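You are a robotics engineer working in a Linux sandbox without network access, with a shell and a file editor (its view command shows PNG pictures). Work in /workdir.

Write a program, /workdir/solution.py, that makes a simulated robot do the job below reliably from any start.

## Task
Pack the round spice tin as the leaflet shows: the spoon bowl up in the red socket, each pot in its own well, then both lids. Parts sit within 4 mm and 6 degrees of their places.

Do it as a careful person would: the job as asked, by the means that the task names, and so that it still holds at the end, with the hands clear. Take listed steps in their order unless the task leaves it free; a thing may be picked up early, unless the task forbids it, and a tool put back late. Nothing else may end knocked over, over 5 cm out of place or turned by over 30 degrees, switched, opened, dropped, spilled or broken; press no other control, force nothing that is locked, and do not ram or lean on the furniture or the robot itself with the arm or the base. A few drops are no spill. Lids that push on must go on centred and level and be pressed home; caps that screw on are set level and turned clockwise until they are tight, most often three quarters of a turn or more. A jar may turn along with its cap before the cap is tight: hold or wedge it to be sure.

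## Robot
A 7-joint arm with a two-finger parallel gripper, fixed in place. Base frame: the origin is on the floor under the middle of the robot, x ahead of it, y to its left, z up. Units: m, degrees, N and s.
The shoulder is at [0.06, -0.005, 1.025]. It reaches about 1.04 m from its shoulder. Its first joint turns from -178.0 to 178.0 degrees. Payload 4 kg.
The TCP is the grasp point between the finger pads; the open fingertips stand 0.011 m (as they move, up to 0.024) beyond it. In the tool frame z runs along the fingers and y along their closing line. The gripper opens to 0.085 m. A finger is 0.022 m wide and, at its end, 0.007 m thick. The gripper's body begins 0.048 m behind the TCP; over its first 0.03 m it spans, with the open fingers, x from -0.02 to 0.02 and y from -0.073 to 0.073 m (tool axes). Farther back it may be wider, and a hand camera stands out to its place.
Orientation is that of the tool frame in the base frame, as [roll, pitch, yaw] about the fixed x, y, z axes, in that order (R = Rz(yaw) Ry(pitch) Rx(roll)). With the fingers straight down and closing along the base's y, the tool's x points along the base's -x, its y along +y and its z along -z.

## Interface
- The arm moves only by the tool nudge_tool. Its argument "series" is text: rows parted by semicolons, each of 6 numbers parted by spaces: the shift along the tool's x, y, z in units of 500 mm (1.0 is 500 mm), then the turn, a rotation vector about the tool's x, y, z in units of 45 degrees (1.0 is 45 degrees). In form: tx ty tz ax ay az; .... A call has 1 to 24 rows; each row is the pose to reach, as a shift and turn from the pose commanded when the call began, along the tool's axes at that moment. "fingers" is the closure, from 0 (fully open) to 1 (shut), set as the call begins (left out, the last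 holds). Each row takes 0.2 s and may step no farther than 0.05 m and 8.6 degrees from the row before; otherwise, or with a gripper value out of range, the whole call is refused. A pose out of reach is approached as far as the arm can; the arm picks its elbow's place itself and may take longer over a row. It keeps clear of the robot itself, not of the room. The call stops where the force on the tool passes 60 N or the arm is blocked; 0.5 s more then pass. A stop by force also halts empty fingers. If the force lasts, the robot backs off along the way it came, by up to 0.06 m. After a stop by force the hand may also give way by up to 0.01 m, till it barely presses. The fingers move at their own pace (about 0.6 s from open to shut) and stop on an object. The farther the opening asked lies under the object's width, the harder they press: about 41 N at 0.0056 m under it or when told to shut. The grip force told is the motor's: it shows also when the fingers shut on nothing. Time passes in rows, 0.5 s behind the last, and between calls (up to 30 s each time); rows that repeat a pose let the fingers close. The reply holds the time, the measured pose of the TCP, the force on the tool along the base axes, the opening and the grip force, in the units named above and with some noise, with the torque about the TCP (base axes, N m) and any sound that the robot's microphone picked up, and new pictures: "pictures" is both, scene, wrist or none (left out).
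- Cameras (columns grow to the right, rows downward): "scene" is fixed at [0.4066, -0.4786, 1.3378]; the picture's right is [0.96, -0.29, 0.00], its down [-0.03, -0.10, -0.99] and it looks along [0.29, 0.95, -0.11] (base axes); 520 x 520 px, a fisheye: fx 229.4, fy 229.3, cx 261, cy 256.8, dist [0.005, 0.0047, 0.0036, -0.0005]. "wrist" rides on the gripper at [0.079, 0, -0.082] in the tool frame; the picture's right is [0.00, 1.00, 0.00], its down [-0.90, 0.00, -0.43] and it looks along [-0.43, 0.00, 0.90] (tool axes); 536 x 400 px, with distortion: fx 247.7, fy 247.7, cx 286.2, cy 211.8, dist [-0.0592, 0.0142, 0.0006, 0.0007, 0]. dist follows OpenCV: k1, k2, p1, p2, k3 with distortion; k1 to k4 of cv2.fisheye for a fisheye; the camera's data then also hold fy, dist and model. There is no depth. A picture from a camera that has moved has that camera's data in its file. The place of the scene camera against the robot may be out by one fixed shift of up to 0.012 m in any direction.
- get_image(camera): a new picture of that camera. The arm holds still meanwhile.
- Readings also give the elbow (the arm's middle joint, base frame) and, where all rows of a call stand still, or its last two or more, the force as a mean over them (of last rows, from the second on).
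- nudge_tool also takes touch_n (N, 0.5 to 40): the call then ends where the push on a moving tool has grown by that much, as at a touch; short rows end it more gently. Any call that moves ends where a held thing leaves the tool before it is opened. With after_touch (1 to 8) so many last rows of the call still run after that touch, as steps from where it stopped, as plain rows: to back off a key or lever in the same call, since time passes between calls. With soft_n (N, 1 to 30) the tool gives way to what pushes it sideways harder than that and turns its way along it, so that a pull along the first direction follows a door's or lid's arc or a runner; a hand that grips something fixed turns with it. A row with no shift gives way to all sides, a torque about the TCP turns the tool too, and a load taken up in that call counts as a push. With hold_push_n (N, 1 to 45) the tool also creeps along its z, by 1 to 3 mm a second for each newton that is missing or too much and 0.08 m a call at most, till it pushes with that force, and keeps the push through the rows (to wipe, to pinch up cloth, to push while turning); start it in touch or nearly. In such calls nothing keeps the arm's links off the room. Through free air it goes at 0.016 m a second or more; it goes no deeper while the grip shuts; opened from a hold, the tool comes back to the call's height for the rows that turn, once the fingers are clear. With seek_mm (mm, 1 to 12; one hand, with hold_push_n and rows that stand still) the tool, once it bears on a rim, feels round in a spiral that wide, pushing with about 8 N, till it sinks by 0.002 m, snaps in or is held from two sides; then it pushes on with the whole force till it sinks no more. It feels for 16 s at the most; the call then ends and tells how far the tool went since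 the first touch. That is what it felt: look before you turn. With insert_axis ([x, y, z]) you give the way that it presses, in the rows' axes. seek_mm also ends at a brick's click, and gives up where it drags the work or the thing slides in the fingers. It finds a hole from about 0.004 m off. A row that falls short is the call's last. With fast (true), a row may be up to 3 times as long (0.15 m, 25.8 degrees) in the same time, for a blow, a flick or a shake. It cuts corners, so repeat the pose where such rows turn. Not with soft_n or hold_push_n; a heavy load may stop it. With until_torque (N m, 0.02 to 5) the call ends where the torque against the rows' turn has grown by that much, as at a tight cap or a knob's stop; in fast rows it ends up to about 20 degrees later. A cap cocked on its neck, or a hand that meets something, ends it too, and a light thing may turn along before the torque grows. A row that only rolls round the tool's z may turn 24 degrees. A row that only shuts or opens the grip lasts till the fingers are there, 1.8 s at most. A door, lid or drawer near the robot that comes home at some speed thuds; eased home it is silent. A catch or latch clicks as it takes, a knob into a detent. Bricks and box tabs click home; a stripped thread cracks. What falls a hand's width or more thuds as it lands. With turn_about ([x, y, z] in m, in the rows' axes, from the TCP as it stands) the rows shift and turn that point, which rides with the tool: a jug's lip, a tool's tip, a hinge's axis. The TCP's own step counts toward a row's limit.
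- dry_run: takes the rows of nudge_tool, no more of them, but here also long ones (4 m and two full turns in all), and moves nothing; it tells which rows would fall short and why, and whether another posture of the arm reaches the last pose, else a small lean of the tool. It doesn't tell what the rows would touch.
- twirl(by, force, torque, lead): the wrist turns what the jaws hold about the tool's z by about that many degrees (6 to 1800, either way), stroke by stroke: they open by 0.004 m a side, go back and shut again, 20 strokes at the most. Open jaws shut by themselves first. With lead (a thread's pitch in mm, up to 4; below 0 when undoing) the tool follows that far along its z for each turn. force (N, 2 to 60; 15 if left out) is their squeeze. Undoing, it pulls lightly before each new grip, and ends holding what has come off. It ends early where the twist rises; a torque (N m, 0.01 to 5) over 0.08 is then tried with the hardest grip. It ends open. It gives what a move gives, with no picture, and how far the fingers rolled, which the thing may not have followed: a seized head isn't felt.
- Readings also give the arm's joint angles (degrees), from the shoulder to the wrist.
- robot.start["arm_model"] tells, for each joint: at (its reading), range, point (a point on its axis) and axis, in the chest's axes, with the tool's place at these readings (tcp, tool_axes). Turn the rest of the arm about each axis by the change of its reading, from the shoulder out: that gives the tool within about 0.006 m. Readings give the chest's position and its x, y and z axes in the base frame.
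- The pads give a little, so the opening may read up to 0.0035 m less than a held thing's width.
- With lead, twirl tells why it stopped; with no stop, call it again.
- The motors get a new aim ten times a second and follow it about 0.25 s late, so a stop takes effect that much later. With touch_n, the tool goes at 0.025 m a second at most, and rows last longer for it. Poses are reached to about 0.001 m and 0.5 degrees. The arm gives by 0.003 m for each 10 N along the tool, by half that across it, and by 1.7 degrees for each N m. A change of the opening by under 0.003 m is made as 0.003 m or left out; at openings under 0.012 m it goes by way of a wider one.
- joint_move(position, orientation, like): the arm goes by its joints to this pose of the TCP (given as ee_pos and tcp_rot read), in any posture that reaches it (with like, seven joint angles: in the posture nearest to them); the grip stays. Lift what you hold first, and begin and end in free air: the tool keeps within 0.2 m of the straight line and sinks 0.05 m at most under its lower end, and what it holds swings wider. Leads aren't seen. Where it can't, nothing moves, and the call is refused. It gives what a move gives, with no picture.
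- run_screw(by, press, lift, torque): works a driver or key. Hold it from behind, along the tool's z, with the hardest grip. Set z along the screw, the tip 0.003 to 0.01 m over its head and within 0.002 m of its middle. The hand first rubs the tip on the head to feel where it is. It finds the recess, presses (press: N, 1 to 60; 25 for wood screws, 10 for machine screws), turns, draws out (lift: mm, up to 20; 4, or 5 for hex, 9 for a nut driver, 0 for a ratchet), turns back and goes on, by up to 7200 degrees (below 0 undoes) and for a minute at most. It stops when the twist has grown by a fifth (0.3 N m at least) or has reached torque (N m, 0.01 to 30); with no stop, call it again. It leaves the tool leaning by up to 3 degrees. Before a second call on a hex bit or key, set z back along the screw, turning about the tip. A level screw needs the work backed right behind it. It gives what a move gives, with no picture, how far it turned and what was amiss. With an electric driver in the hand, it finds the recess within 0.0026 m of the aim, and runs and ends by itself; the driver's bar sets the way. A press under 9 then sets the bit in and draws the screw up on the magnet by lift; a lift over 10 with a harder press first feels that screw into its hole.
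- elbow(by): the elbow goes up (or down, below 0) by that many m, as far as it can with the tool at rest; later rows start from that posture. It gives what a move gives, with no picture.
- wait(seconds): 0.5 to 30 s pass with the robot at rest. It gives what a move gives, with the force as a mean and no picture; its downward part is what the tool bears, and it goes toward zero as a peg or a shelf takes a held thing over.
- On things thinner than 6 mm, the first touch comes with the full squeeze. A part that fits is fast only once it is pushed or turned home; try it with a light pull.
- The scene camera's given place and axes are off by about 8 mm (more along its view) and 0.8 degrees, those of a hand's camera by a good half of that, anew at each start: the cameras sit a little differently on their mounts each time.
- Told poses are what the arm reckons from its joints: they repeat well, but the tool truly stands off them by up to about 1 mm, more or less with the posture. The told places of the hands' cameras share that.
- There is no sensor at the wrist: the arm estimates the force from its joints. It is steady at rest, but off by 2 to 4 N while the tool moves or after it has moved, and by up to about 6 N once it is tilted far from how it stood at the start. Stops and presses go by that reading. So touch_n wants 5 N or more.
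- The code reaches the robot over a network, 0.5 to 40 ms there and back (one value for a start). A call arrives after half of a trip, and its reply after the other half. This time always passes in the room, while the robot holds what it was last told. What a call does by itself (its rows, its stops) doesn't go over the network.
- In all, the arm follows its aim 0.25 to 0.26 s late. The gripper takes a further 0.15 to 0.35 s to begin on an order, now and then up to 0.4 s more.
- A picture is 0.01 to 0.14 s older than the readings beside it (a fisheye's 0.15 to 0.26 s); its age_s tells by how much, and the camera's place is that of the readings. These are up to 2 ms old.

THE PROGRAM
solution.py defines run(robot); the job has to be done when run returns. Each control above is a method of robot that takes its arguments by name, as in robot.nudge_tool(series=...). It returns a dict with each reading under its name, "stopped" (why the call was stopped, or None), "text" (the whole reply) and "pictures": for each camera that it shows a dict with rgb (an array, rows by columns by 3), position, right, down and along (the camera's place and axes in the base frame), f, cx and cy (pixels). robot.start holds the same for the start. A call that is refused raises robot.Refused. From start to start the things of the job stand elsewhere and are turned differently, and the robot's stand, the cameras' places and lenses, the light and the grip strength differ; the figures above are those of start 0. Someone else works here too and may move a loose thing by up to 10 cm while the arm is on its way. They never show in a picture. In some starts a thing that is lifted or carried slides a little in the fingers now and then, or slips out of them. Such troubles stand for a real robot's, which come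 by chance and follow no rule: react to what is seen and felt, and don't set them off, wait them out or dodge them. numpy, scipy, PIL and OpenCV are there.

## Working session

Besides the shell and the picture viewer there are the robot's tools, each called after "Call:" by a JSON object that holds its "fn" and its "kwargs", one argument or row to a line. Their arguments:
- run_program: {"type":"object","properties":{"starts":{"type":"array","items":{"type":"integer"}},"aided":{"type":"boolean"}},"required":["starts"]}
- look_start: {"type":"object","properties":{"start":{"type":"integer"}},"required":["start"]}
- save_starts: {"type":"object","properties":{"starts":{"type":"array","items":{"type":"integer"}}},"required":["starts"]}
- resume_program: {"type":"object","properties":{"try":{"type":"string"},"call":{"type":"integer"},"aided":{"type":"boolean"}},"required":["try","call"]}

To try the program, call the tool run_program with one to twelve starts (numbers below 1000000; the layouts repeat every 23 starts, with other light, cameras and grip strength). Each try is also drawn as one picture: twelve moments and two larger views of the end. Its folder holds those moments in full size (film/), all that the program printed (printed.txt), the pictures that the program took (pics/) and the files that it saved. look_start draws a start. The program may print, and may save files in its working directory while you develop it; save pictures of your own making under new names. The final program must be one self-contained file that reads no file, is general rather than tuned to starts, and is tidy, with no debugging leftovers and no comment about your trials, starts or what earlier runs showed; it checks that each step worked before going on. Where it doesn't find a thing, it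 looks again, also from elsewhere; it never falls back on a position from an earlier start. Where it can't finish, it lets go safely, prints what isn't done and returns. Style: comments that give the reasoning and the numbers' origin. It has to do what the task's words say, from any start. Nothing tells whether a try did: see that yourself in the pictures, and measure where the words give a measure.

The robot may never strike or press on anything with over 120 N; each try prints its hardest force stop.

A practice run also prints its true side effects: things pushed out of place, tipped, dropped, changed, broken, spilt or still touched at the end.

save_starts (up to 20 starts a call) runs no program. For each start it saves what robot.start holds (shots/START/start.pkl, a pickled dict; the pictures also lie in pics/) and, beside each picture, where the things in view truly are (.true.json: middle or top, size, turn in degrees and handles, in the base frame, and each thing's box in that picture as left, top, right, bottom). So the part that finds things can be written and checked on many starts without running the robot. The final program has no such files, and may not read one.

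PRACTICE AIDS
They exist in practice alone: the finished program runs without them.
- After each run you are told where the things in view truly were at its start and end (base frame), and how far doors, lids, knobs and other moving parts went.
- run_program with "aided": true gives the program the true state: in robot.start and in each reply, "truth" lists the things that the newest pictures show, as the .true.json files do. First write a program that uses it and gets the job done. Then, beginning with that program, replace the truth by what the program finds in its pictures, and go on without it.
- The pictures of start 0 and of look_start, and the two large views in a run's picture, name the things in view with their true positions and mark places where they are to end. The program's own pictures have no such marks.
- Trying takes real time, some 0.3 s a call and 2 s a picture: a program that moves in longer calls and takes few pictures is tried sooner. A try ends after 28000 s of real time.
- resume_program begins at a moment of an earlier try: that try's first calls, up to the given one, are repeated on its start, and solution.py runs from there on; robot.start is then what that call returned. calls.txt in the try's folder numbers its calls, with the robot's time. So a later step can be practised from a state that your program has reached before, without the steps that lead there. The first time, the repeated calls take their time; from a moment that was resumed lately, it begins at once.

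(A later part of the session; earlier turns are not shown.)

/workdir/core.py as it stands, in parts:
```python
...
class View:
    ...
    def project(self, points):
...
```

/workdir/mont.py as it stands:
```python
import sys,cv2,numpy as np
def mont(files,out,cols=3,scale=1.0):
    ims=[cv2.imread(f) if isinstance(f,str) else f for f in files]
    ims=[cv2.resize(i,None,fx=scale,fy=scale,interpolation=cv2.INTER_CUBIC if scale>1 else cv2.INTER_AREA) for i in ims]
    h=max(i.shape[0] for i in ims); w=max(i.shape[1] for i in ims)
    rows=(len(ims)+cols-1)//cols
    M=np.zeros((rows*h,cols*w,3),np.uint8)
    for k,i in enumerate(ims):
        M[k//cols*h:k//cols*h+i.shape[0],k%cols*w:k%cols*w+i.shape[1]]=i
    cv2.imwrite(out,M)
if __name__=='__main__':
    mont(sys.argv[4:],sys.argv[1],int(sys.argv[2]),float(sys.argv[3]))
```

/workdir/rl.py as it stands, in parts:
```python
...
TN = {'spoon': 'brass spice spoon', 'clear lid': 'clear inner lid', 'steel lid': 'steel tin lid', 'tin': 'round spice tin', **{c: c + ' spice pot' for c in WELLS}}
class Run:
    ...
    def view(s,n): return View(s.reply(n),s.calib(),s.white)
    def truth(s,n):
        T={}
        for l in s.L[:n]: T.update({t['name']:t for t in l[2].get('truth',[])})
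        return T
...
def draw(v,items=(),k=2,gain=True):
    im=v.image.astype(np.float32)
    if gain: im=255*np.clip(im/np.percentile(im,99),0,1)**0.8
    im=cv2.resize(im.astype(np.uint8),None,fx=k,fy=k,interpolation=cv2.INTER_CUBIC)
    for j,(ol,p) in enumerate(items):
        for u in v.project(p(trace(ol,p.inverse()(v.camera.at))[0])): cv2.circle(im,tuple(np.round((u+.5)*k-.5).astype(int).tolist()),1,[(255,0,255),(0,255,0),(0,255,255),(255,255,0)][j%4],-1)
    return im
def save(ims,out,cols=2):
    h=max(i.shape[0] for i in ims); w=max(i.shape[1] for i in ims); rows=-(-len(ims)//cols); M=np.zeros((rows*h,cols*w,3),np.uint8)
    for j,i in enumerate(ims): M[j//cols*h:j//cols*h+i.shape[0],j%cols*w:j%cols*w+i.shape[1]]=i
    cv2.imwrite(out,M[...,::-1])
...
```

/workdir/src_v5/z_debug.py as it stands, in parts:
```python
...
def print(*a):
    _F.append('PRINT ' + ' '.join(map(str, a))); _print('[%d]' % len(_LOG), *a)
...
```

Call:
{"fn": "run_program", "kwargs": {
  "starts": [44,48,13,17],
  "aided": true
}}

```text
start 44: the program ran to its end; ended at 494 s after 163 calls; force stops 0; side effects: none; picture: runs/030_start44/film.png
truly, at the start (base frame, m): round spice tin middle [0.668, 0.124, 0.832], turned -90.0 degrees; yellow spice pot middle [0.587, -0.027, 0.816], turned -39.0 degrees; red spice pot middle [0.598, 0.356, 0.816], turned -90.0 degrees; green spice pot middle [0.594, 0.279, 0.816], turned -90.0 degrees; brown spice pot middle [0.738, 0.356, 0.816], turned -90.0 degrees; orange spice pot middle [0.668, 0.351, 0.816], turned -90.0 degrees; brass spice spoon middle [0.718, -0.029, 0.822], turned -90.0 degrees; clear inner lid middle [0.668, 0.504, 0.798], turned -90.0 degrees; steel tin lid middle [0.66, -0.237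, 0.807], turned -120.0 degrees
truly, at the end (base frame, m): round spice tin middle [0.668, 0.124, 0.832], turned -90.0 degrees; yellow spice pot middle [0.587, -0.027, 0.816], turned -39.0 degrees; red spice pot middle [0.598, 0.356, 0.816], turned -90.0 degrees; green spice pot middle [0.594, 0.279, 0.816], turned -90.0 degrees; brown spice pot middle [0.738, 0.356, 0.816], turned -90.0 degrees; black spice pot middle [0.668, 0.274, 0.816], turned -90.0 degrees; orange spice pot middle [0.668, 0.351, 0.816], turned -90.0 degrees; brass spice spoon middle [0.586, 0.124, 0.822], turned 87.0 degrees; clear inner lid middle [0.668, 0.504, 0.798], turned -90.0 degrees; steel tin lid middle [0.66, -0.237, 0.807], turned -120.0 degrees; long blue board middle [0.668, 0.144, 0.784], turned -90.0 degrees; spoon rest middle [0.72, -0.028, 0.8], turned -91.0 degrees; foil sachet middle [0.909, 0.059, 0.784], turned -99.0 degrees; spice leaflet middle [0.88, 0.34, 0.913], turned -90.0 degrees; teaspoon middle [0.895, -0.06, 0.787], turned -8.0 degrees
truly, parts that move: dial turns from 0 (shut) to 355 (open) degrees: 0 at the start, 0 to 0 on the way, 0 at the end
[29] RES 0 attempts 1 x 0.9 y -0.5 tilt 0 yaw -0 tin [0.668, 0.124]
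[33] own the arm was stopped: stopped in row 6: the held thing left the tool; the commanded pose is now the measured one
[36] fell r 78 rest 201 z 33 1
[38] RES 1 attempts 1 x 0.0 y -1.8 tilt 1 yaw 156 tin [0.668, 0.124]
[48] fell r 135 rest 50 z 2 88
[70] laid [0.658, -0.236, 0.826] 90
[94] RES 2 attempts 2 x 2.9 y -0.7 tilt 5 yaw 180 tin [0.668, 0.124]
[103] fell r 151 rest 35 z 14 120
[129] laid [0.658, -0.237, 0.826] 90
[163] RES 3 attempts 2 x 4.0 y -0.6 tilt 7 yaw 177 tin [0.668, 0.124]

start 48: the program ran to its end; ended at 757 s after 227 calls; force stops 0; side effects: none; picture: runs/030_start48/film.png
truly, at the start (base frame, m): round spice tin middle [0.53, 0.195, 0.832], turned 86.0 degrees; white spice pot middle [0.642, 0.329, 0.816], turned -90.0 degrees; yellow spice pot middle [0.518, 0.022, 0.816], turned -90.0 degrees; red spice pot middle [0.498, 0.406, 0.816], turned -90.0 degrees; green spice pot middle [0.494, 0.329, 0.816], turned -90.0 degrees; brown spice pot middle [0.638, 0.406, 0.816], turned -90.0 degrees; black spice pot middle [0.568, 0.324, 0.816], turned -90.0 degrees; orange spice pot middle [0.568, 0.401, 0.816], turned -90.0 degrees; brass spice spoon middle [0.618, 0.021, 0.822], turned -90.0 degrees; clear inner lid middle [0.568, 0.554, 0.798], turned -90.0 degrees; steel tin lid middle [0.525, -0.15, 0.807], turned -157.0 degrees; spoon rest middle [0.618, 0.022, 0.8], turned -90.0 degrees; sponge middle [0.78, -0.16, 0.796]
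truly, at the end (base frame, m): round spice tin middle [0.53, 0.195, 0.832], turned 86.0 degrees; white spice pot middle [0.642, 0.329, 0.816], turned -90.0 degrees; yellow spice pot middle [0.518, 0.022, 0.816], turned -90.0 degrees; red spice pot middle [0.498, 0.406, 0.816], turned -90.0 degrees; green spice pot middle [0.494, 0.329, 0.816], turned -90.0 degrees; brown spice pot middle [0.638, 0.406, 0.816], turned -90.0 degrees; black spice pot middle [0.568, 0.324, 0.816], turned -90.0 degrees; orange spice pot middle [0.568, 0.401, 0.816], turned -90.0 degrees; brass spice spoon middle [0.609, 0.19, 0.822], turned 86.0 degrees; clear inner lid middle [0.568, 0.554, 0.798], turned -90.0 degrees; steel tin lid middle [0.525, -0.15, 0.807], turned -157.0 degrees; long blue board middle [0.568, 0.194, 0.784], turned -90.0 degrees; spoon rest middle [0.619, 0.024, 0.8], turned -93.0 degrees; foil sachet middle [0.809, 0.11, 0.784], turned -99.0 degrees; spice leaflet middle [0.78, 0.39, 0.913], turned -90.0 degrees; tear strip middle [0.849, 0.103, 0.784], turned -99.0 degrees
[30] RES 0 attempts 1 x 1.0 y -0.7 tilt 0 yaw -0 tin [0.53, 0.195]
[41] fell r 183 rest 34 z 16 119
[63] laid [0.522, -0.152, 0.827] 90
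[113] RES 1 attempts 2 x 2.0 y -0.8 tilt 1 yaw 0 tin [0.53, 0.195]
[123] fell r 192 rest 34 z 17 120
[145] laid [0.522, -0.152, 0.827] 90
[170] RES 2 attempts 2 x 0.6 y 0.1 tilt 2 yaw -0 tin [0.53, 0.195]
[179] fell r 173 rest 91 z 2 90
[202] laid [0.522, -0.152, 0.827] 90
[227] RES 3 attempts 2 x 1.6 y -0.8 tilt 0 yaw -0 tin [0.53, 0.195]

start 13: the program ran to its end; ended at 978 s after 214 calls; force stops 0; side effects: none; picture: runs/030_start13/film.png
truly, at the start (base frame, m): round spice tin middle [0.568, 0.224, 0.832], turned -90.0 degrees; white spice pot middle [0.642, 0.379, 0.816], turned -90.0 degrees; yellow spice pot middle [0.673, 0.087, 0.816], turned 7.0 degrees; red spice pot middle [0.471, 0.454, 0.816], turned 60.0 degrees; green spice pot middle [0.47, 0.365, 0.816], turned -176.0 degrees; brown spice pot middle [0.638, 0.456, 0.816], turned -90.0 degrees; black spice pot middle [0.568, 0.374, 0.816], turned -90.0 degrees; orange spice pot middle [0.568, 0.451, 0.816], turned -90.0 degrees; brass spice spoon middle [0.618, 0.071, 0.822], turned -90.0 degrees; clear inner lid middle [0.568, 0.604, 0.798], turned -90.0 degrees; steel tin lid middle [0.529, -0.095, 0.807], turned 129.0 degrees
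truly, at the end (base frame, m): round spice tin middle [0.568, 0.224, 0.832], turned -90.0 degrees; white spice pot middle [0.642, 0.379, 0.816], turned -90.0 degrees; yellow spice pot middle [0.673, 0.087, 0.816], turned 7.0 degrees; red spice pot middle [0.471, 0.454, 0.816], turned 60.0 degrees; green spice pot middle [0.47, 0.365, 0.816], turned -176.0 degrees; brown spice pot middle [0.638, 0.456, 0.816], turned -90.0 degrees; black spice pot middle [0.568, 0.374, 0.816], turned -90.0 degrees; orange spice pot middle [0.568, 0.451, 0.816], turned -90.0 degrees; brass spice spoon middle [0.498, -0.082, 0.817], turned 82.0 degrees; clear inner lid middle [0.568, 0.604, 0.798], turned -90.0 degrees; steel tin lid middle [0.531, -0.086, 0.807], turned 131.0 degrees; spoon rest middle [0.618, 0.072, 0.8], turned -90.0 degrees; sponge middle [0.78, -0.11, 0.796]; long blue board middle [0.568, 0.244, 0.784], turned -90.0 degrees; teaspoon middle [0.795, 0.04, 0.787], turned -8.0 degrees; foil sachet middle [0.809, 0.16, 0.784], turned -99.0 degrees
truly, parts that move: dial turns from 0 (shut) to 355 (open) degrees: 0 at the start, 0 to 0 on the way, 0 at the end
[29] RES 0 attempts 1 x 0.1 y -1.3 tilt 0 yaw 0 tin [0.568, 0.224]
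[39] fell r 146 rest 35 z 16 118
[56] spoon it slipped out of the fingers
[78] spoon it was not found
[99] spoon it was not found
[116] spoon it was not found
[133] spoon it was not found
[150] spoon it was not found
[171] spoon it was not found
[211] spoon it was not found
[214] RES 1 attempts 0 x -8.5 y 304.7 tilt 65 yaw 172 tin [0.568, 0.224]

start 17: the program ran to its end; ended at 849 s after 261 calls; force stops 0; side effects: none; picture: runs/030_start17/film.png
truly, at the start (base frame, m): round spice tin middle [0.618, 0.024, 0.832], turned -90.0 degrees; white spice pot middle [0.692, 0.179, 0.816], turned -90.0 degrees; yellow spice pot middle [0.521, -0.133, 0.816], turned 140.0 degrees; red spice pot middle [0.548, 0.256, 0.816], turned -90.0 degrees; green spice pot middle [0.544, 0.179, 0.816], turned -90.0 degrees; brown spice pot middle [0.688, 0.256, 0.816], turned -90.0 degrees; black spice pot middle [0.618, 0.174, 0.816], turned -90.0 degrees; orange spice pot middle [0.618, 0.251, 0.816], turned -90.0 degrees; brass spice spoon middle [0.668, -0.129, 0.822], turned -90.0 degrees; clear inner lid middle [0.606, 0.432, 0.798], turned -177.0 degrees; steel tin lid middle [0.591, -0.299, 0.807], turned 178.0 degrees; long blue board middle [0.618, 0.044, 0.784], turned -90.0 degrees; spoon rest middle [0.668, -0.128, 0.8], turned -90.0 degrees
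truly, at the end (base frame, m): round spice tin middle [0.618, 0.024, 0.832], turned -90.0 degrees; white spice pot middle [0.692, 0.179, 0.816], turned -90.0 degrees; yellow spice pot middle [0.521, -0.133, 0.816], turned 140.0 degrees; red spice pot middle [0.548, 0.256, 0.816], turned -90.0 degrees; green spice pot middle [0.544, 0.179, 0.816], turned -90.0 degrees; brown spice pot middle [0.688, 0.256, 0.816], turned -90.0 degrees; black spice pot middle [0.618, 0.174, 0.816], turned -90.0 degrees; orange spice pot middle [0.618, 0.251, 0.816], turned -90.0 degrees; brass spice spoon middle [0.597, -0.192, 0.791], turned -108.0 degrees; clear inner lid middle [0.606, 0.432, 0.798], turned -177.0 degrees; steel tin lid middle [0.591, -0.299, 0.807], turned 178.0 degrees; spoon rest middle [0.67, -0.128, 0.8], turned -90.0 degrees; long blue board middle [0.618, 0.044, 0.784], turned -90.0 degrees; sponge middle [0.83, -0.31, 0.796]; teaspoon middle [0.845, -0.16, 0.787], turned -8.0 degrees; dial middle [0.98, -0.285, 0.828], turned to 0.0 degrees (shut 0.0, open 355.0)
truly, parts that move: kettle switch turns from 0 (shut) to 14 (open) degrees: -0 at the start, -0 to -0 on the way, -0 at the end; dial turns from 0 (shut) to 355 (open) degrees: 0 at the start, 0 to 0 on the way, 0 at the end
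[29] RES 0 attempts 1 x 0.9 y -0.4 tilt 3 yaw -90 tin [0.618, 0.024]
[38] fell r 135 rest 37 z 2 90
[61] laid [0.588, -0.3, 0.827] 90
[86] RES 1 attempts 2 x 0.8 y -0.5 tilt 0 yaw -0 tin [0.618, 0.024]
[96] fell r 157 rest 62 z 2 88
[119] laid [0.588, -0.299, 0.826] 90
[175] spoon it would not go in
[201] spoon it slipped out of the fingers
[216] spoon the fingers met something on the way down
[227] spoon the fingers met something on the way down
[238] spoon the fingers met something on the way down
[249] spoon the fingers met something on the way down
[260] spoon the fingers met something on the way down
[261] RES 2 attempts 0 x -56.8 y 215.4 tilt 88 yaw -18 tin [0.618, 0.024]
```

```bash
cd /workdir && f() { awk -v a=$2 -v b=$3 '/^[0-9]+ /{n=$1} n>=a && n<=b' runs/$1/full.txt | sed 's/_until>//; s/; the commanded.*//' | cut -c1-150; }; echo 13; f 030_start13 50 78 | grep -v "^[0-9]* pick>locate"; echo 17; f 030_start17 126 150;
```

```text
13
50 pick>move t167.3 [0.5987, 0.0687, 0.9851] gap28.4 F[-2.2, -1.3, 0.2]   
51 pick>move t169.2 [0.5991, 0.0682, 0.8823] gap28.4 F[-1.7, -1.0, 0.2]   PIC
      fit confirm 0.64 [-0.3  0.1  0. ] [ 0.1  0.3 -0. ]
   confirm spoon True [-0.2 -1.2 -0.2] tilt 119/118
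52 pick>move t170.3 [0.5986, 0.0692, 0.8736] gap28.4 F[-1.2, 0.2, -0.1]   
53 pick>feel t173.4 [0.5985, 0.0685, 0.8375] gap28.4 F[-0.9, -1.8, -0.3]   
54 pick>grip>fingers t175.6 [0.5985, 0.0687, 0.8376] gap7.2 F[-1.0, -1.8, -0.3]   
55 pick>lift>move t177.9 [0.5991, 0.0697, 0.9859] gap7.2 F[-1.0, -2.0, -1.7]   
56 lay_spoon>locate>look_down>move t179.5 [0.4477, -0.0783, 0.9858] gap0.0 F[-2.4, -1.2, -0.8] stopped in row 7: the held thing left the tool
PRINT spoon it slipped out of the fingers
57 recover>fingers t181.5 [0.4479, -0.0782, 0.9859] gap22.8 F[-2.1, -1.7, -0.8]   
58 settle_spoon>locate_tin>look_down>move t184.0 [0.5164, 0.2001, 0.9466] gap85.2 F[-1.7, -2.2, -1.0]   PIC
      fit orient_tin 0.51 [-0.1 -0.   0.1] [0. 0. 0.]
   orient_tin True [ 0.1 -1.2  0. ] tilt 0/0 yaw -90.2/-90.0
59 settle_spoon>move t186.1 [0.4983, 0.2226, 0.9232] gap85.2 F[-1.1, -2.0, -0.1]   PIC
      fit follow_tin 0.82 [0.3 0.  0. ] [0. 0. 0.]
   follow_tin True [-0.2 -1.2  0. ] tilt 0/0
   settle_spoon False x -92.1 y 299.7 tilt 93 yaw 168
   find_fallen spoon [-153.7  -97.2    2.4] tilt 23/93
   find spoon True [-153.7  -97.2    2.4] tilt 23/93
   find_fallen spoon [ -96.4 -218.4  -23.8] tilt 88/93
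   find spoon True [ -96.4 -218.4  -23.8] tilt 88/93
   find_fallen spoon None
   find spoon False 
   find_fallen spoon None
   find spoon False 
   find_fallen spoon None
   find spoon False 
PRINT spoon it was not found
17
126 pick>locate>move t404.7 [0.5615, -0.2686, 0.935] gap85.2 F[-0.3, -1.0, 1.1]   PIC
   find_fallen spoon [-0.1  0.2  1.1] tilt 87/90
   find spoon True [-0.1  0.2  1.1] tilt 87/90
   plan_grasp spoon lean -10 twist 31 gap 0.038
127 pick>move t421.2 [0.556, -0.2991, 0.9524] gap85.2 F[1.2, 0.2, -1.4]   
128 pick>move t424.7 [0.5568, -0.299, 0.9527] gap38.0 F[-2.8, -0.1, -1.0]   
129 pick>move t426.2 [0.5558, -0.2981, 0.8823] gap38.0 F[-1.9, -1.7, 3.3]   PIC
      fit confirm 0.68 [ 0.  -0.  -0.2] [-0.1 -0.1 -0. ]
   confirm spoon True [0.1 0.1 1.1] tilt 87/90
130 pick>move t427.2 [0.557, -0.2993, 0.8744] gap38.0 F[-3.6, 0.6, 2.2]   
131 pick>feel t430.4 [0.5565, -0.2998, 0.8379] gap38.0 F[-2.5, -0.8, 1.3]   
132 pick>grip>fingers t432.3 [0.5565, -0.2998, 0.8379] gap14.8 F[-2.6, -0.7, 1.2]   
133 pick>lift>move t434.2 [0.5569, -0.2997, 0.9532] gap4.8 F[-3.3, -1.6, -1.7]   
134 place>line_up>move t437.3 [0.5573, -0.2997, 0.9588] gap4.8 F[-1.2, 2.1, -0.3]   
135 place>line_up>move t440.0 [0.5468, 0.0239, 0.958] gap4.8 F[-0.4, -0.4, 0.9]   PIC
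      fit follow_load 0.76 [-1.2  0.   2.3] [-6.  -3.3  0. ]
   follow_load spoon True [2.5 0.3 2.4] tilt 7/1
      fit follow_tin 0.74 [-0.   0.5  0.3] [0. 0. 0.]
   follow_tin True [-0.3 -0.8 -0.7] tilt 0/0
136 place>move t441.0 [0.5464, 0.021, 0.9555] gap4.8 F[1.2, 0.5, -0.9]   
137 place>feel t446.1 [0.5476, 0.0212, 0.8828] gap4.8 F[0.7, 0.8, 1.4]   
138 place>move t447.3 [0.5477, 0.0215, 0.8833] gap4.8 F[0.7, 0.9, 1.4]   PIC
      fit follow_load 0.77 [-2.3  0.   1.1] [-5.6  2.5 -0. ]
   follow_load spoon True [0.8 3.4 4. ] tilt 6/7
      fit follow_tin 0.69 [-0.1 -0.6  0.2] [0. 0. 0.]
   follow_tin True [-0.2 -0.2 -0.7] tilt 0/0
139 place>move t448.3 [0.5448, 0.0197, 0.8819] gap4.8 F[1.7, -0.1, -1.6]   
140 place>feel t449.5 [0.5443, 0.0201, 0.8781] gap4.8 F[0.9, 2.5, 0.0] stopped in row 4: the force on the tool changed by as much as was asked
141 place>line_up>lift>move t451.1 [0.5449, 0.0194, 0.9558] gap4.8 F[0.4, 1.7, -1.6]   
142 place>line_up>move t452.2 [0.5455, 0.0201, 0.9544] gap4.8 F[0.0, 0.5, -0.4]   PIC
      fit follow_load 0.75 [-0.9 -0.   0.2] [-0.6 -1.7  0. ]
   follow_load spoon True [0.4 4.2 4.3] tilt 2/12
      fit follow_tin 0.76 [0.3 0.2 0. ] [0. 0. 0.]
   follow_tin True [-0.4 -0.4 -0.7] tilt 0/0
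143 place>move t453.2 [0.5454, 0.0185, 0.9555] gap4.8 F[0.9, 0.3, 0.6]   
144 place>feel t458.3 [0.5446, 0.018, 0.8827] gap4.8 F[0.1, 0.0, 1.3]   
145 place>move t459.4 [0.5447, 0.0184, 0.8832] gap4.8 F[0.2, 0.1, 1.4]   PIC
      fit follow_load 0.74 [ 1.1 -0.  -0.6] [-0.2  1.8 -0. ]
   follow_load spoon True [-0.3  3.7  3.5] tilt 2/12
      fit follow_tin 0.78 [-0.3 -0.1  0.4] [0. 0. 0.]
   follow_tin True [-0.2 -0.3 -0.7] tilt 0/0
146 place>move t460.4 [0.5455, 0.0205, 0.8829] gap4.8 F[1.9, -1.1, 1.2]   
147 place>feel t461.7 [0.5453, 0.0194, 0.8797] gap4.8 F[1.5, 1.4, 0.0] stopped in row 4: the force on the tool changed by as much as was asked
148 place>line_up>lift>move t463.2 [0.5457, 0.0199, 0.9557] gap4.8 F[0.9, 1.7, -0.2]   
149 place>line_up>move t464.3 [0.5456, 0.0201, 0.9558] gap4.8 F[0.8, 1.7, -0.3]   PIC
      fit follow_load 0.74 [ 2.  -0.  -1.7] [ 4.5 -1.5  0. ]
   follow_load spoon True [1.3 1.1 2.3] tilt 5/13
      fit follow_tin 0.76 [ 0.  -0.1  0.1] [0. 0. 0.]
   follow_tin True [-0.2 -0.2 -0.7] tilt 0/0
150 place>move t465.3 [0.546, 0.0217, 0.9572] gap4.8 F[0.8, 1.3, -0.2]   
```

```bash
cd /workdir && f() { awk -v a=$2 -v b=$3 '/^[0-9]+ /{n=$1} n>=a && n<=b' runs/$1/full.txt | sed 's/_until>//; s/; the commanded.*//' | cut -c1-150; }; f 030_start17 175 216 | grep -v "^[0-9]* pick>locate"| grep -v "fit "; echo 48; f 030_start48 70 113 | grep -v "^[0-9]* pick>locate" | grep -E "^ |feel"
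```

```text
175 place>feel t511.9 [0.5444, 0.0201, 0.8798] gap4.8 F[0.6, 0.2, 1.0] stopped in row 6: the force on the tool changed by as much as was asked
PRINT spoon it would not go in
176 recover>put_down>lift>move t513.6 [0.5446, 0.019, 0.9643] gap4.8 F[0.9, 1.2, -2.3]   
177 recover>put_down>move t515.3 [0.6734, -0.1322, 0.9639] gap4.8 F[0.2, 1.5, -1.0]   
178 recover>put_down>feel t519.9 [0.6738, -0.1322, 0.8743] gap4.8 F[0.1, 0.3, 2.4] stopped in row 13: the force on the tool changed by as much as was 
179 recover>put_down>let_go>fingers t521.8 [0.6738, -0.1322, 0.8743] gap30.0 F[0.1, 0.4, 1.9]   
180 recover>put_down>let_go>lift>move t523.1 [0.673, -0.1327, 0.922] gap30.0 F[1.5, 3.0, -1.3]   
181 settle_spoon>locate_tin>look_down>move t525.0 [0.5632, 0.0216, 0.9458] gap85.2 F[0.5, 0.6, -1.5]   PIC
   orient_tin True [-0.3 -0.2 -0.7] tilt 0/0 yaw -89.8/-90.0
182 settle_spoon>move t526.7 [0.5477, 0.0238, 0.9213] gap85.2 F[1.9, -0.2, -1.4]   PIC
   follow_tin True [ 0.1 -0.4 -0.7] tilt 0/0
   settle_spoon False x -93.5 y 137.6 tilt 119 yaw 13
   find_fallen spoon [ 0.3 -0.6 -1.1] tilt 120/119
   find spoon True [ 0.3 -0.6 -1.1] tilt 120/119
   find_fallen spoon [ 0.8 -0.3 -1.8] tilt 118/119
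   find spoon True [ 0.8 -0.3 -1.8] tilt 118/119
   plan_grasp spoon lean -75 twist 30 gap 0.018
191 pick>move t586.2 [0.6265, -0.1174, 0.969] gap18.5 F[-2.9, -1.2, 0.3]   
192 pick>move t588.1 [0.6263, -0.1178, 0.8653] gap18.5 F[-0.5, 0.6, 3.7]   PIC
   confirm spoon True [ 0.7 -0.4 -1.7] tilt 118/119
193 pick>move t589.1 [0.6275, -0.1171, 0.8584] gap18.5 F[-1.4, 0.2, 2.8]   
194 pick>feel t592.7 [0.6265, -0.1177, 0.8259] gap18.5 F[-2.3, 0.4, 1.6] stopped in row 13: the force on the tool changed by as much as was asked
195 pick>grip>fingers t594.7 [0.6266, -0.1177, 0.8259] gap6.8 F[-2.0, 1.2, -1.1]   
196 pick>lift>move t597.0 [0.6258, -0.1176, 0.9745] gap6.0 F[-0.6, 0.6, -2.7]   
197 lay_spoon>locate>look_down>move t599.1 [0.5659, -0.2847, 0.9738] gap6.0 F[-1.0, 1.9, 2.5]   PIC
   find steel lid False 
198 lay_spoon>locate>move t601.8 [0.5208, -0.1496, 1.1399] gap6.0 F[-2.1, -0.3, -0.3]   PIC
199 lay_spoon>locate>move t604.2 [0.5199, 0.121, 1.1391] gap6.0 F[-0.9, 0.4, -1.1]   PIC
200 lay_spoon>locate>move t606.8 [0.5203, 0.42, 1.1405] gap6.0 F[-0.7, 0.3, -1.7]   PIC
   find steel lid True [ 0.2 -0.4 -0.2] tilt 0/0
201 lay_spoon>locate>look_down>move t611.0 [0.5306, -0.2124, 0.9877] gap0.0 F[-2.0, 0.7, 1.3] stopped in row 17: the held thing left the tool
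PRINT spoon it slipped out of the fingers
202 recover>fingers t613.0 [0.5306, -0.2123, 0.9878] gap22.7 F[-1.2, -0.5, 2.0]   
203 settle_spoon>locate_tin>look_down>move t615.1 [0.562, 0.0212, 0.9456] gap85.2 F[0.0, 0.5, 1.0]   PIC
   orient_tin True [-0.3 -0.3 -0.2] tilt 0/0 yaw -89.9/-90.0
204 settle_spoon>move t616.8 [0.5473, 0.0228, 0.9233] gap85.2 F[2.0, 1.3, 1.1]   PIC
   follow_tin True [-0.1 -0.4 -0.2] tilt 0/0
   settle_spoon False x -56.8 y 215.5 tilt 88 yaw -18
   find_fallen spoon [ 0.1 -0.3  0.8] tilt 83/88
   find spoon True [ 0.1 -0.3  0.8] tilt 83/88
   find_fallen spoon [-0.  -0.4  0.9] tilt 85/88
   find spoon True [-0.  -0.4  0.9] tilt 85/88
   plan_grasp spoon lean 90 twist 1 gap 0.028
213 pick>move t676.1 [0.571, -0.1838, 0.9596] gap27.6 F[0.8, -0.1, 0.3]   
214 pick>move t678.1 [0.5711, -0.1838, 0.8541] gap27.6 F[0.5, 0.9, 0.8]   PIC
   confirm spoon True [-0.  -0.5  0.9] tilt 85/88
215 pick>move t679.1 [0.5704, -0.1839, 0.8469] gap27.6 F[0.0, 0.4, 0.4]   
216 pick>feel t682.1 [0.5705, -0.1845, 0.8224] gap27.6 F[0.9, 1.9, 3.6] stopped in row 12: the force on the tool changed by as much as was asked
PRINT spoon the fingers met something on the way down
48
   find_fallen spoon [-0.4  0.2 -1.7] tilt 91/90
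   find spoon True [-0.4  0.2 -1.7] tilt 91/90
   plan_grasp spoon lean -10 twist 60 gap 0.038
      fit confirm 0.68 [0.2 0.  0. ] [-0.   0.4  0. ]
   confirm spoon True [-0.5  0.2 -1.6] tilt 90/90
75 pick>feel t259.2 [0.4967, -0.1725, 0.8336] gap38.0 F[-1.6, 1.5, 2.9]   
      fit follow_load 0.37 [ 0.  -0.5  3.1] [ 2.5 -2.   0. ]
   follow_load spoon True [-3.4  0.5  3. ] tilt 3/12
      fit follow_tin 0.78 [-0.1  0.2 -0.1] [0. 0. 0.]
   follow_tin True [-0.8  0.7 -0. ] tilt 0/0
81 place>feel t275.6 [0.5985, 0.1903, 0.9124] gap15.5 F[-0.1, 0.8, 2.5] stopped in row 17: the force on the tool changed by as much as was asked
      fit follow_load 0.46 [-0.   0.2 -0.3] [ 1.   0.3 -0. ]
   follow_load spoon True [-2.9  0.4  2.5] tilt 1/13
      fit follow_tin 0.79 [ 0.4 -0.  -0.1] [0. 0. 0.]
   follow_tin True [-0.4  0.6 -0. ] tilt 0/0
85 place>feel t283.0 [0.5996, 0.19, 0.9124] gap15.2 F[0.7, -0.2, 1.1] stopped in row 17: the force on the tool changed by as much as was asked
      fit follow_load 0.62 [-0.   0.1 -0.9] [1.2 8.8 0. ]
   follow_load spoon True [0.1 0.8 2.2] tilt 9/11
      fit follow_tin 0.77 [-0.1 -0.2  0. ] [0. 0. 0.]
   follow_tin True [-0.5  0.4 -0. ] tilt 0/0
89 place>feel t291.9 [0.6009, 0.19, 0.8847] gap15.2 F[1.2, 0.9, 1.6]   
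      fit follow_load 0.61 [-0.   0.2  1.5] [-0.3 -2.4 -0. ]
   follow_load spoon True [-0.1  0.8  3.3] tilt 3/2
      fit follow_tin 0.79 [0.1 0.1 0.1] [0. 0. 0.]
   follow_tin True [-0.5  0.6 -0. ] tilt 0/0
92 place>feel t295.4 [0.6023, 0.19, 0.8782] gap15.2 F[0.6, 0.2, 0.8] stopped in row 4: the force on the tool changed by as much as was asked
      fit follow_load 0.65 [-0.   0.1 -1.8] [0.2 2.3 0. ]
   follow_load spoon True [0.9 0.5 1.2] tilt 2/5
      fit follow_tin 0.78 [-0.2 -0.2  0.2] [0. 0. 0.]
   follow_tin True [-0.7  0.4 -0. ] tilt 0/0
96 place>feel t304.2 [0.6008, 0.1894, 0.8851] gap15.2 F[0.4, 0.9, 1.3]   
      fit follow_load 0.60 [ 0.  -0.6  0.9] [ 0.4 -1.8  0. ]
   follow_load spoon True [0.4 0.8 1.9] tilt 2/3
      fit follow_tin 0.79 [-0.1  0.3  0. ] [0. 0. 0.]
   follow_tin True [-0.7  0.7 -0. ] tilt 0/0
99 place>feel t308.5 [0.5989, 0.1898, 0.859] gap15.2 F[0.6, 0.0, 0.6]   
      fit orient_tin 0.46 [0.1 0.2 0. ] [0.  0.  0.1]
   orient_tin True [-0.3 -0.1  0.1] tilt 0/0 yaw 86.5/86.0
      fit follow_tin 0.80 [-0.3  0.6 -0.1] [0. 0. 0.]
   follow_tin True [-0.5  0.5  0.1] tilt 0/0
106 settle_spoon>feel t326.7 [0.5917, 0.1914, 0.8552] gap22.7 F[-0.3, -0.6, 1.6]   
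      fit orient_tin 0.45 [0.2 0.1 0.1] [0. 0. 0.]
   orient_tin True [-0.3  0.2  0.1] tilt 0/0 yaw 86.5/86.0
      fit follow_tin 0.80 [-0.5  0.5 -0. ] [0. 0. 0.]
   follow_tin True [-0.8  0.7  0.1] tilt 0/0
   settle_spoon True x 2.0 y -0.8 tilt 1 yaw 0
```

```bash
cd /workdir && f() { awk -v a=$2 -v b=$3 '/^[0-9]+ /{n=$1} n>=a && n<=b' runs/$1/full.txt | sed 's/_until>//; s/; the commanded.*//' | cut -c1-150; }; f 030_start13 59 78 | head -22; f 030_start13 171 211 | grep -E "find_fallen|plan_grasp|drag|feel|stopped"; cat > t47.py <<'E'
from rl import *
R=Run('030_start13'); ims=[]
for n in [m for m in R.pics if m>=60][:6]:
    v=R.view(n); ims.append(draw(v,k=1)); print(n,v.project(np.array(R.truth(n)[TN['spoon']]['centre'])),R.truth(n)[TN['spoon']]['centre'])
save(ims,'v/a.png',3)
E
python t47.py
```

```text
59 settle_spoon>move t186.1 [0.4983, 0.2226, 0.9232] gap85.2 F[-1.1, -2.0, -0.1]   PIC
      fit follow_tin 0.82 [0.3 0.  0. ] [0. 0. 0.]
   follow_tin True [-0.2 -1.2  0. ] tilt 0/0
   settle_spoon False x -92.1 y 299.7 tilt 93 yaw 168
60 pick>locate>look_down>move t188.7 [0.4308, -0.0759, 0.9806] gap85.2 F[-0.6, -0.7, -0.7]   PIC
61 pick>locate>move t193.3 [0.4223, -0.0947, 0.9464] gap85.2 F[-2.5, -0.5, -1.5]   PIC
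62 pick>locate>move t198.3 [0.4291, -0.0678, 0.946] gap85.2 F[-0.5, -1.7, 0.0]   
63 pick>locate>move t201.6 [0.4304, -0.0532, 0.9456] gap85.2 F[-1.7, 0.0, -1.3]   PIC
   find_fallen spoon [-153.7  -97.2    2.4] tilt 23/93
   find spoon True [-153.7  -97.2    2.4] tilt 23/93
64 pick>locate>look_down>move t218.0 [0.3966, -0.1644, 0.9661] gap85.2 F[-2.6, 1.2, -0.1]   PIC
65 pick>locate>move t222.6 [0.3917, -0.1858, 0.93] gap85.2 F[-2.4, 0.8, -0.3]   PIC
66 pick>locate>move t227.6 [0.4035, -0.1595, 0.9294] gap85.2 F[0.5, -2.5, 1.5]   
67 pick>locate>move t230.9 [0.41, -0.1463, 0.9301] gap85.2 F[-1.2, -1.8, -0.8]   PIC
   find_fallen spoon [ -96.4 -218.4  -23.8] tilt 88/93
   find spoon True [ -96.4 -218.4  -23.8] tilt 88/93
68 pick>locate>look_down>move t249.4 [0.4371, -0.2472, 0.9245] gap85.2 F[-1.1, 1.4, 0.7]   PIC
69 pick>locate>move t254.0 [0.4542, -0.2848, 0.9229] gap85.2 F[-3.1, -1.1, -1.1]   PIC
70 pick>locate>move t259.0 [0.47, -0.2603, 0.9236] gap85.2 F[-0.3, -3.4, 0.1]   
71 pick>locate>move t262.4 [0.4781, -0.2476, 0.9234] gap85.2 F[-2.3, -0.7, -1.3]   PIC
   find_fallen spoon None
   find spoon False 
   find_fallen spoon None
   find_fallen spoon [-153.9 -100.2    1.6] tilt 22/93
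   find_fallen spoon [ -96.1 -220.9  -25.1] tilt 90/93
   find_fallen spoon [-142.2  -42.4  -18.1] tilt 104/93
   find_fallen spoon None
   find_fallen spoon [-2.8 -1.4 -0.2] tilt 92/93
   find_fallen spoon [-0.5 -1.4 -0.7] tilt 93/93
   plan_grasp spoon lean 90 twist -5 gap 0.028
200 pick>feel t938.6 [0.5565, -0.0731, 0.8281] gap28.4 F[-1.5, -1.1, 5.6]   
60 [262.52  63.74] [0.581, -0.077, 0.805]
61 [227.12 220.95] [0.581, -0.077, 0.805]
63 [387.71 200.64] [0.581, -0.077, 0.805]
64 [131.43  80.79] [0.581, -0.077, 0.805]
65 [314.89 261.08] [0.581, -0.077, 0.805]
67 [528.73 118.46] [0.581, -0.077, 0.805]
```

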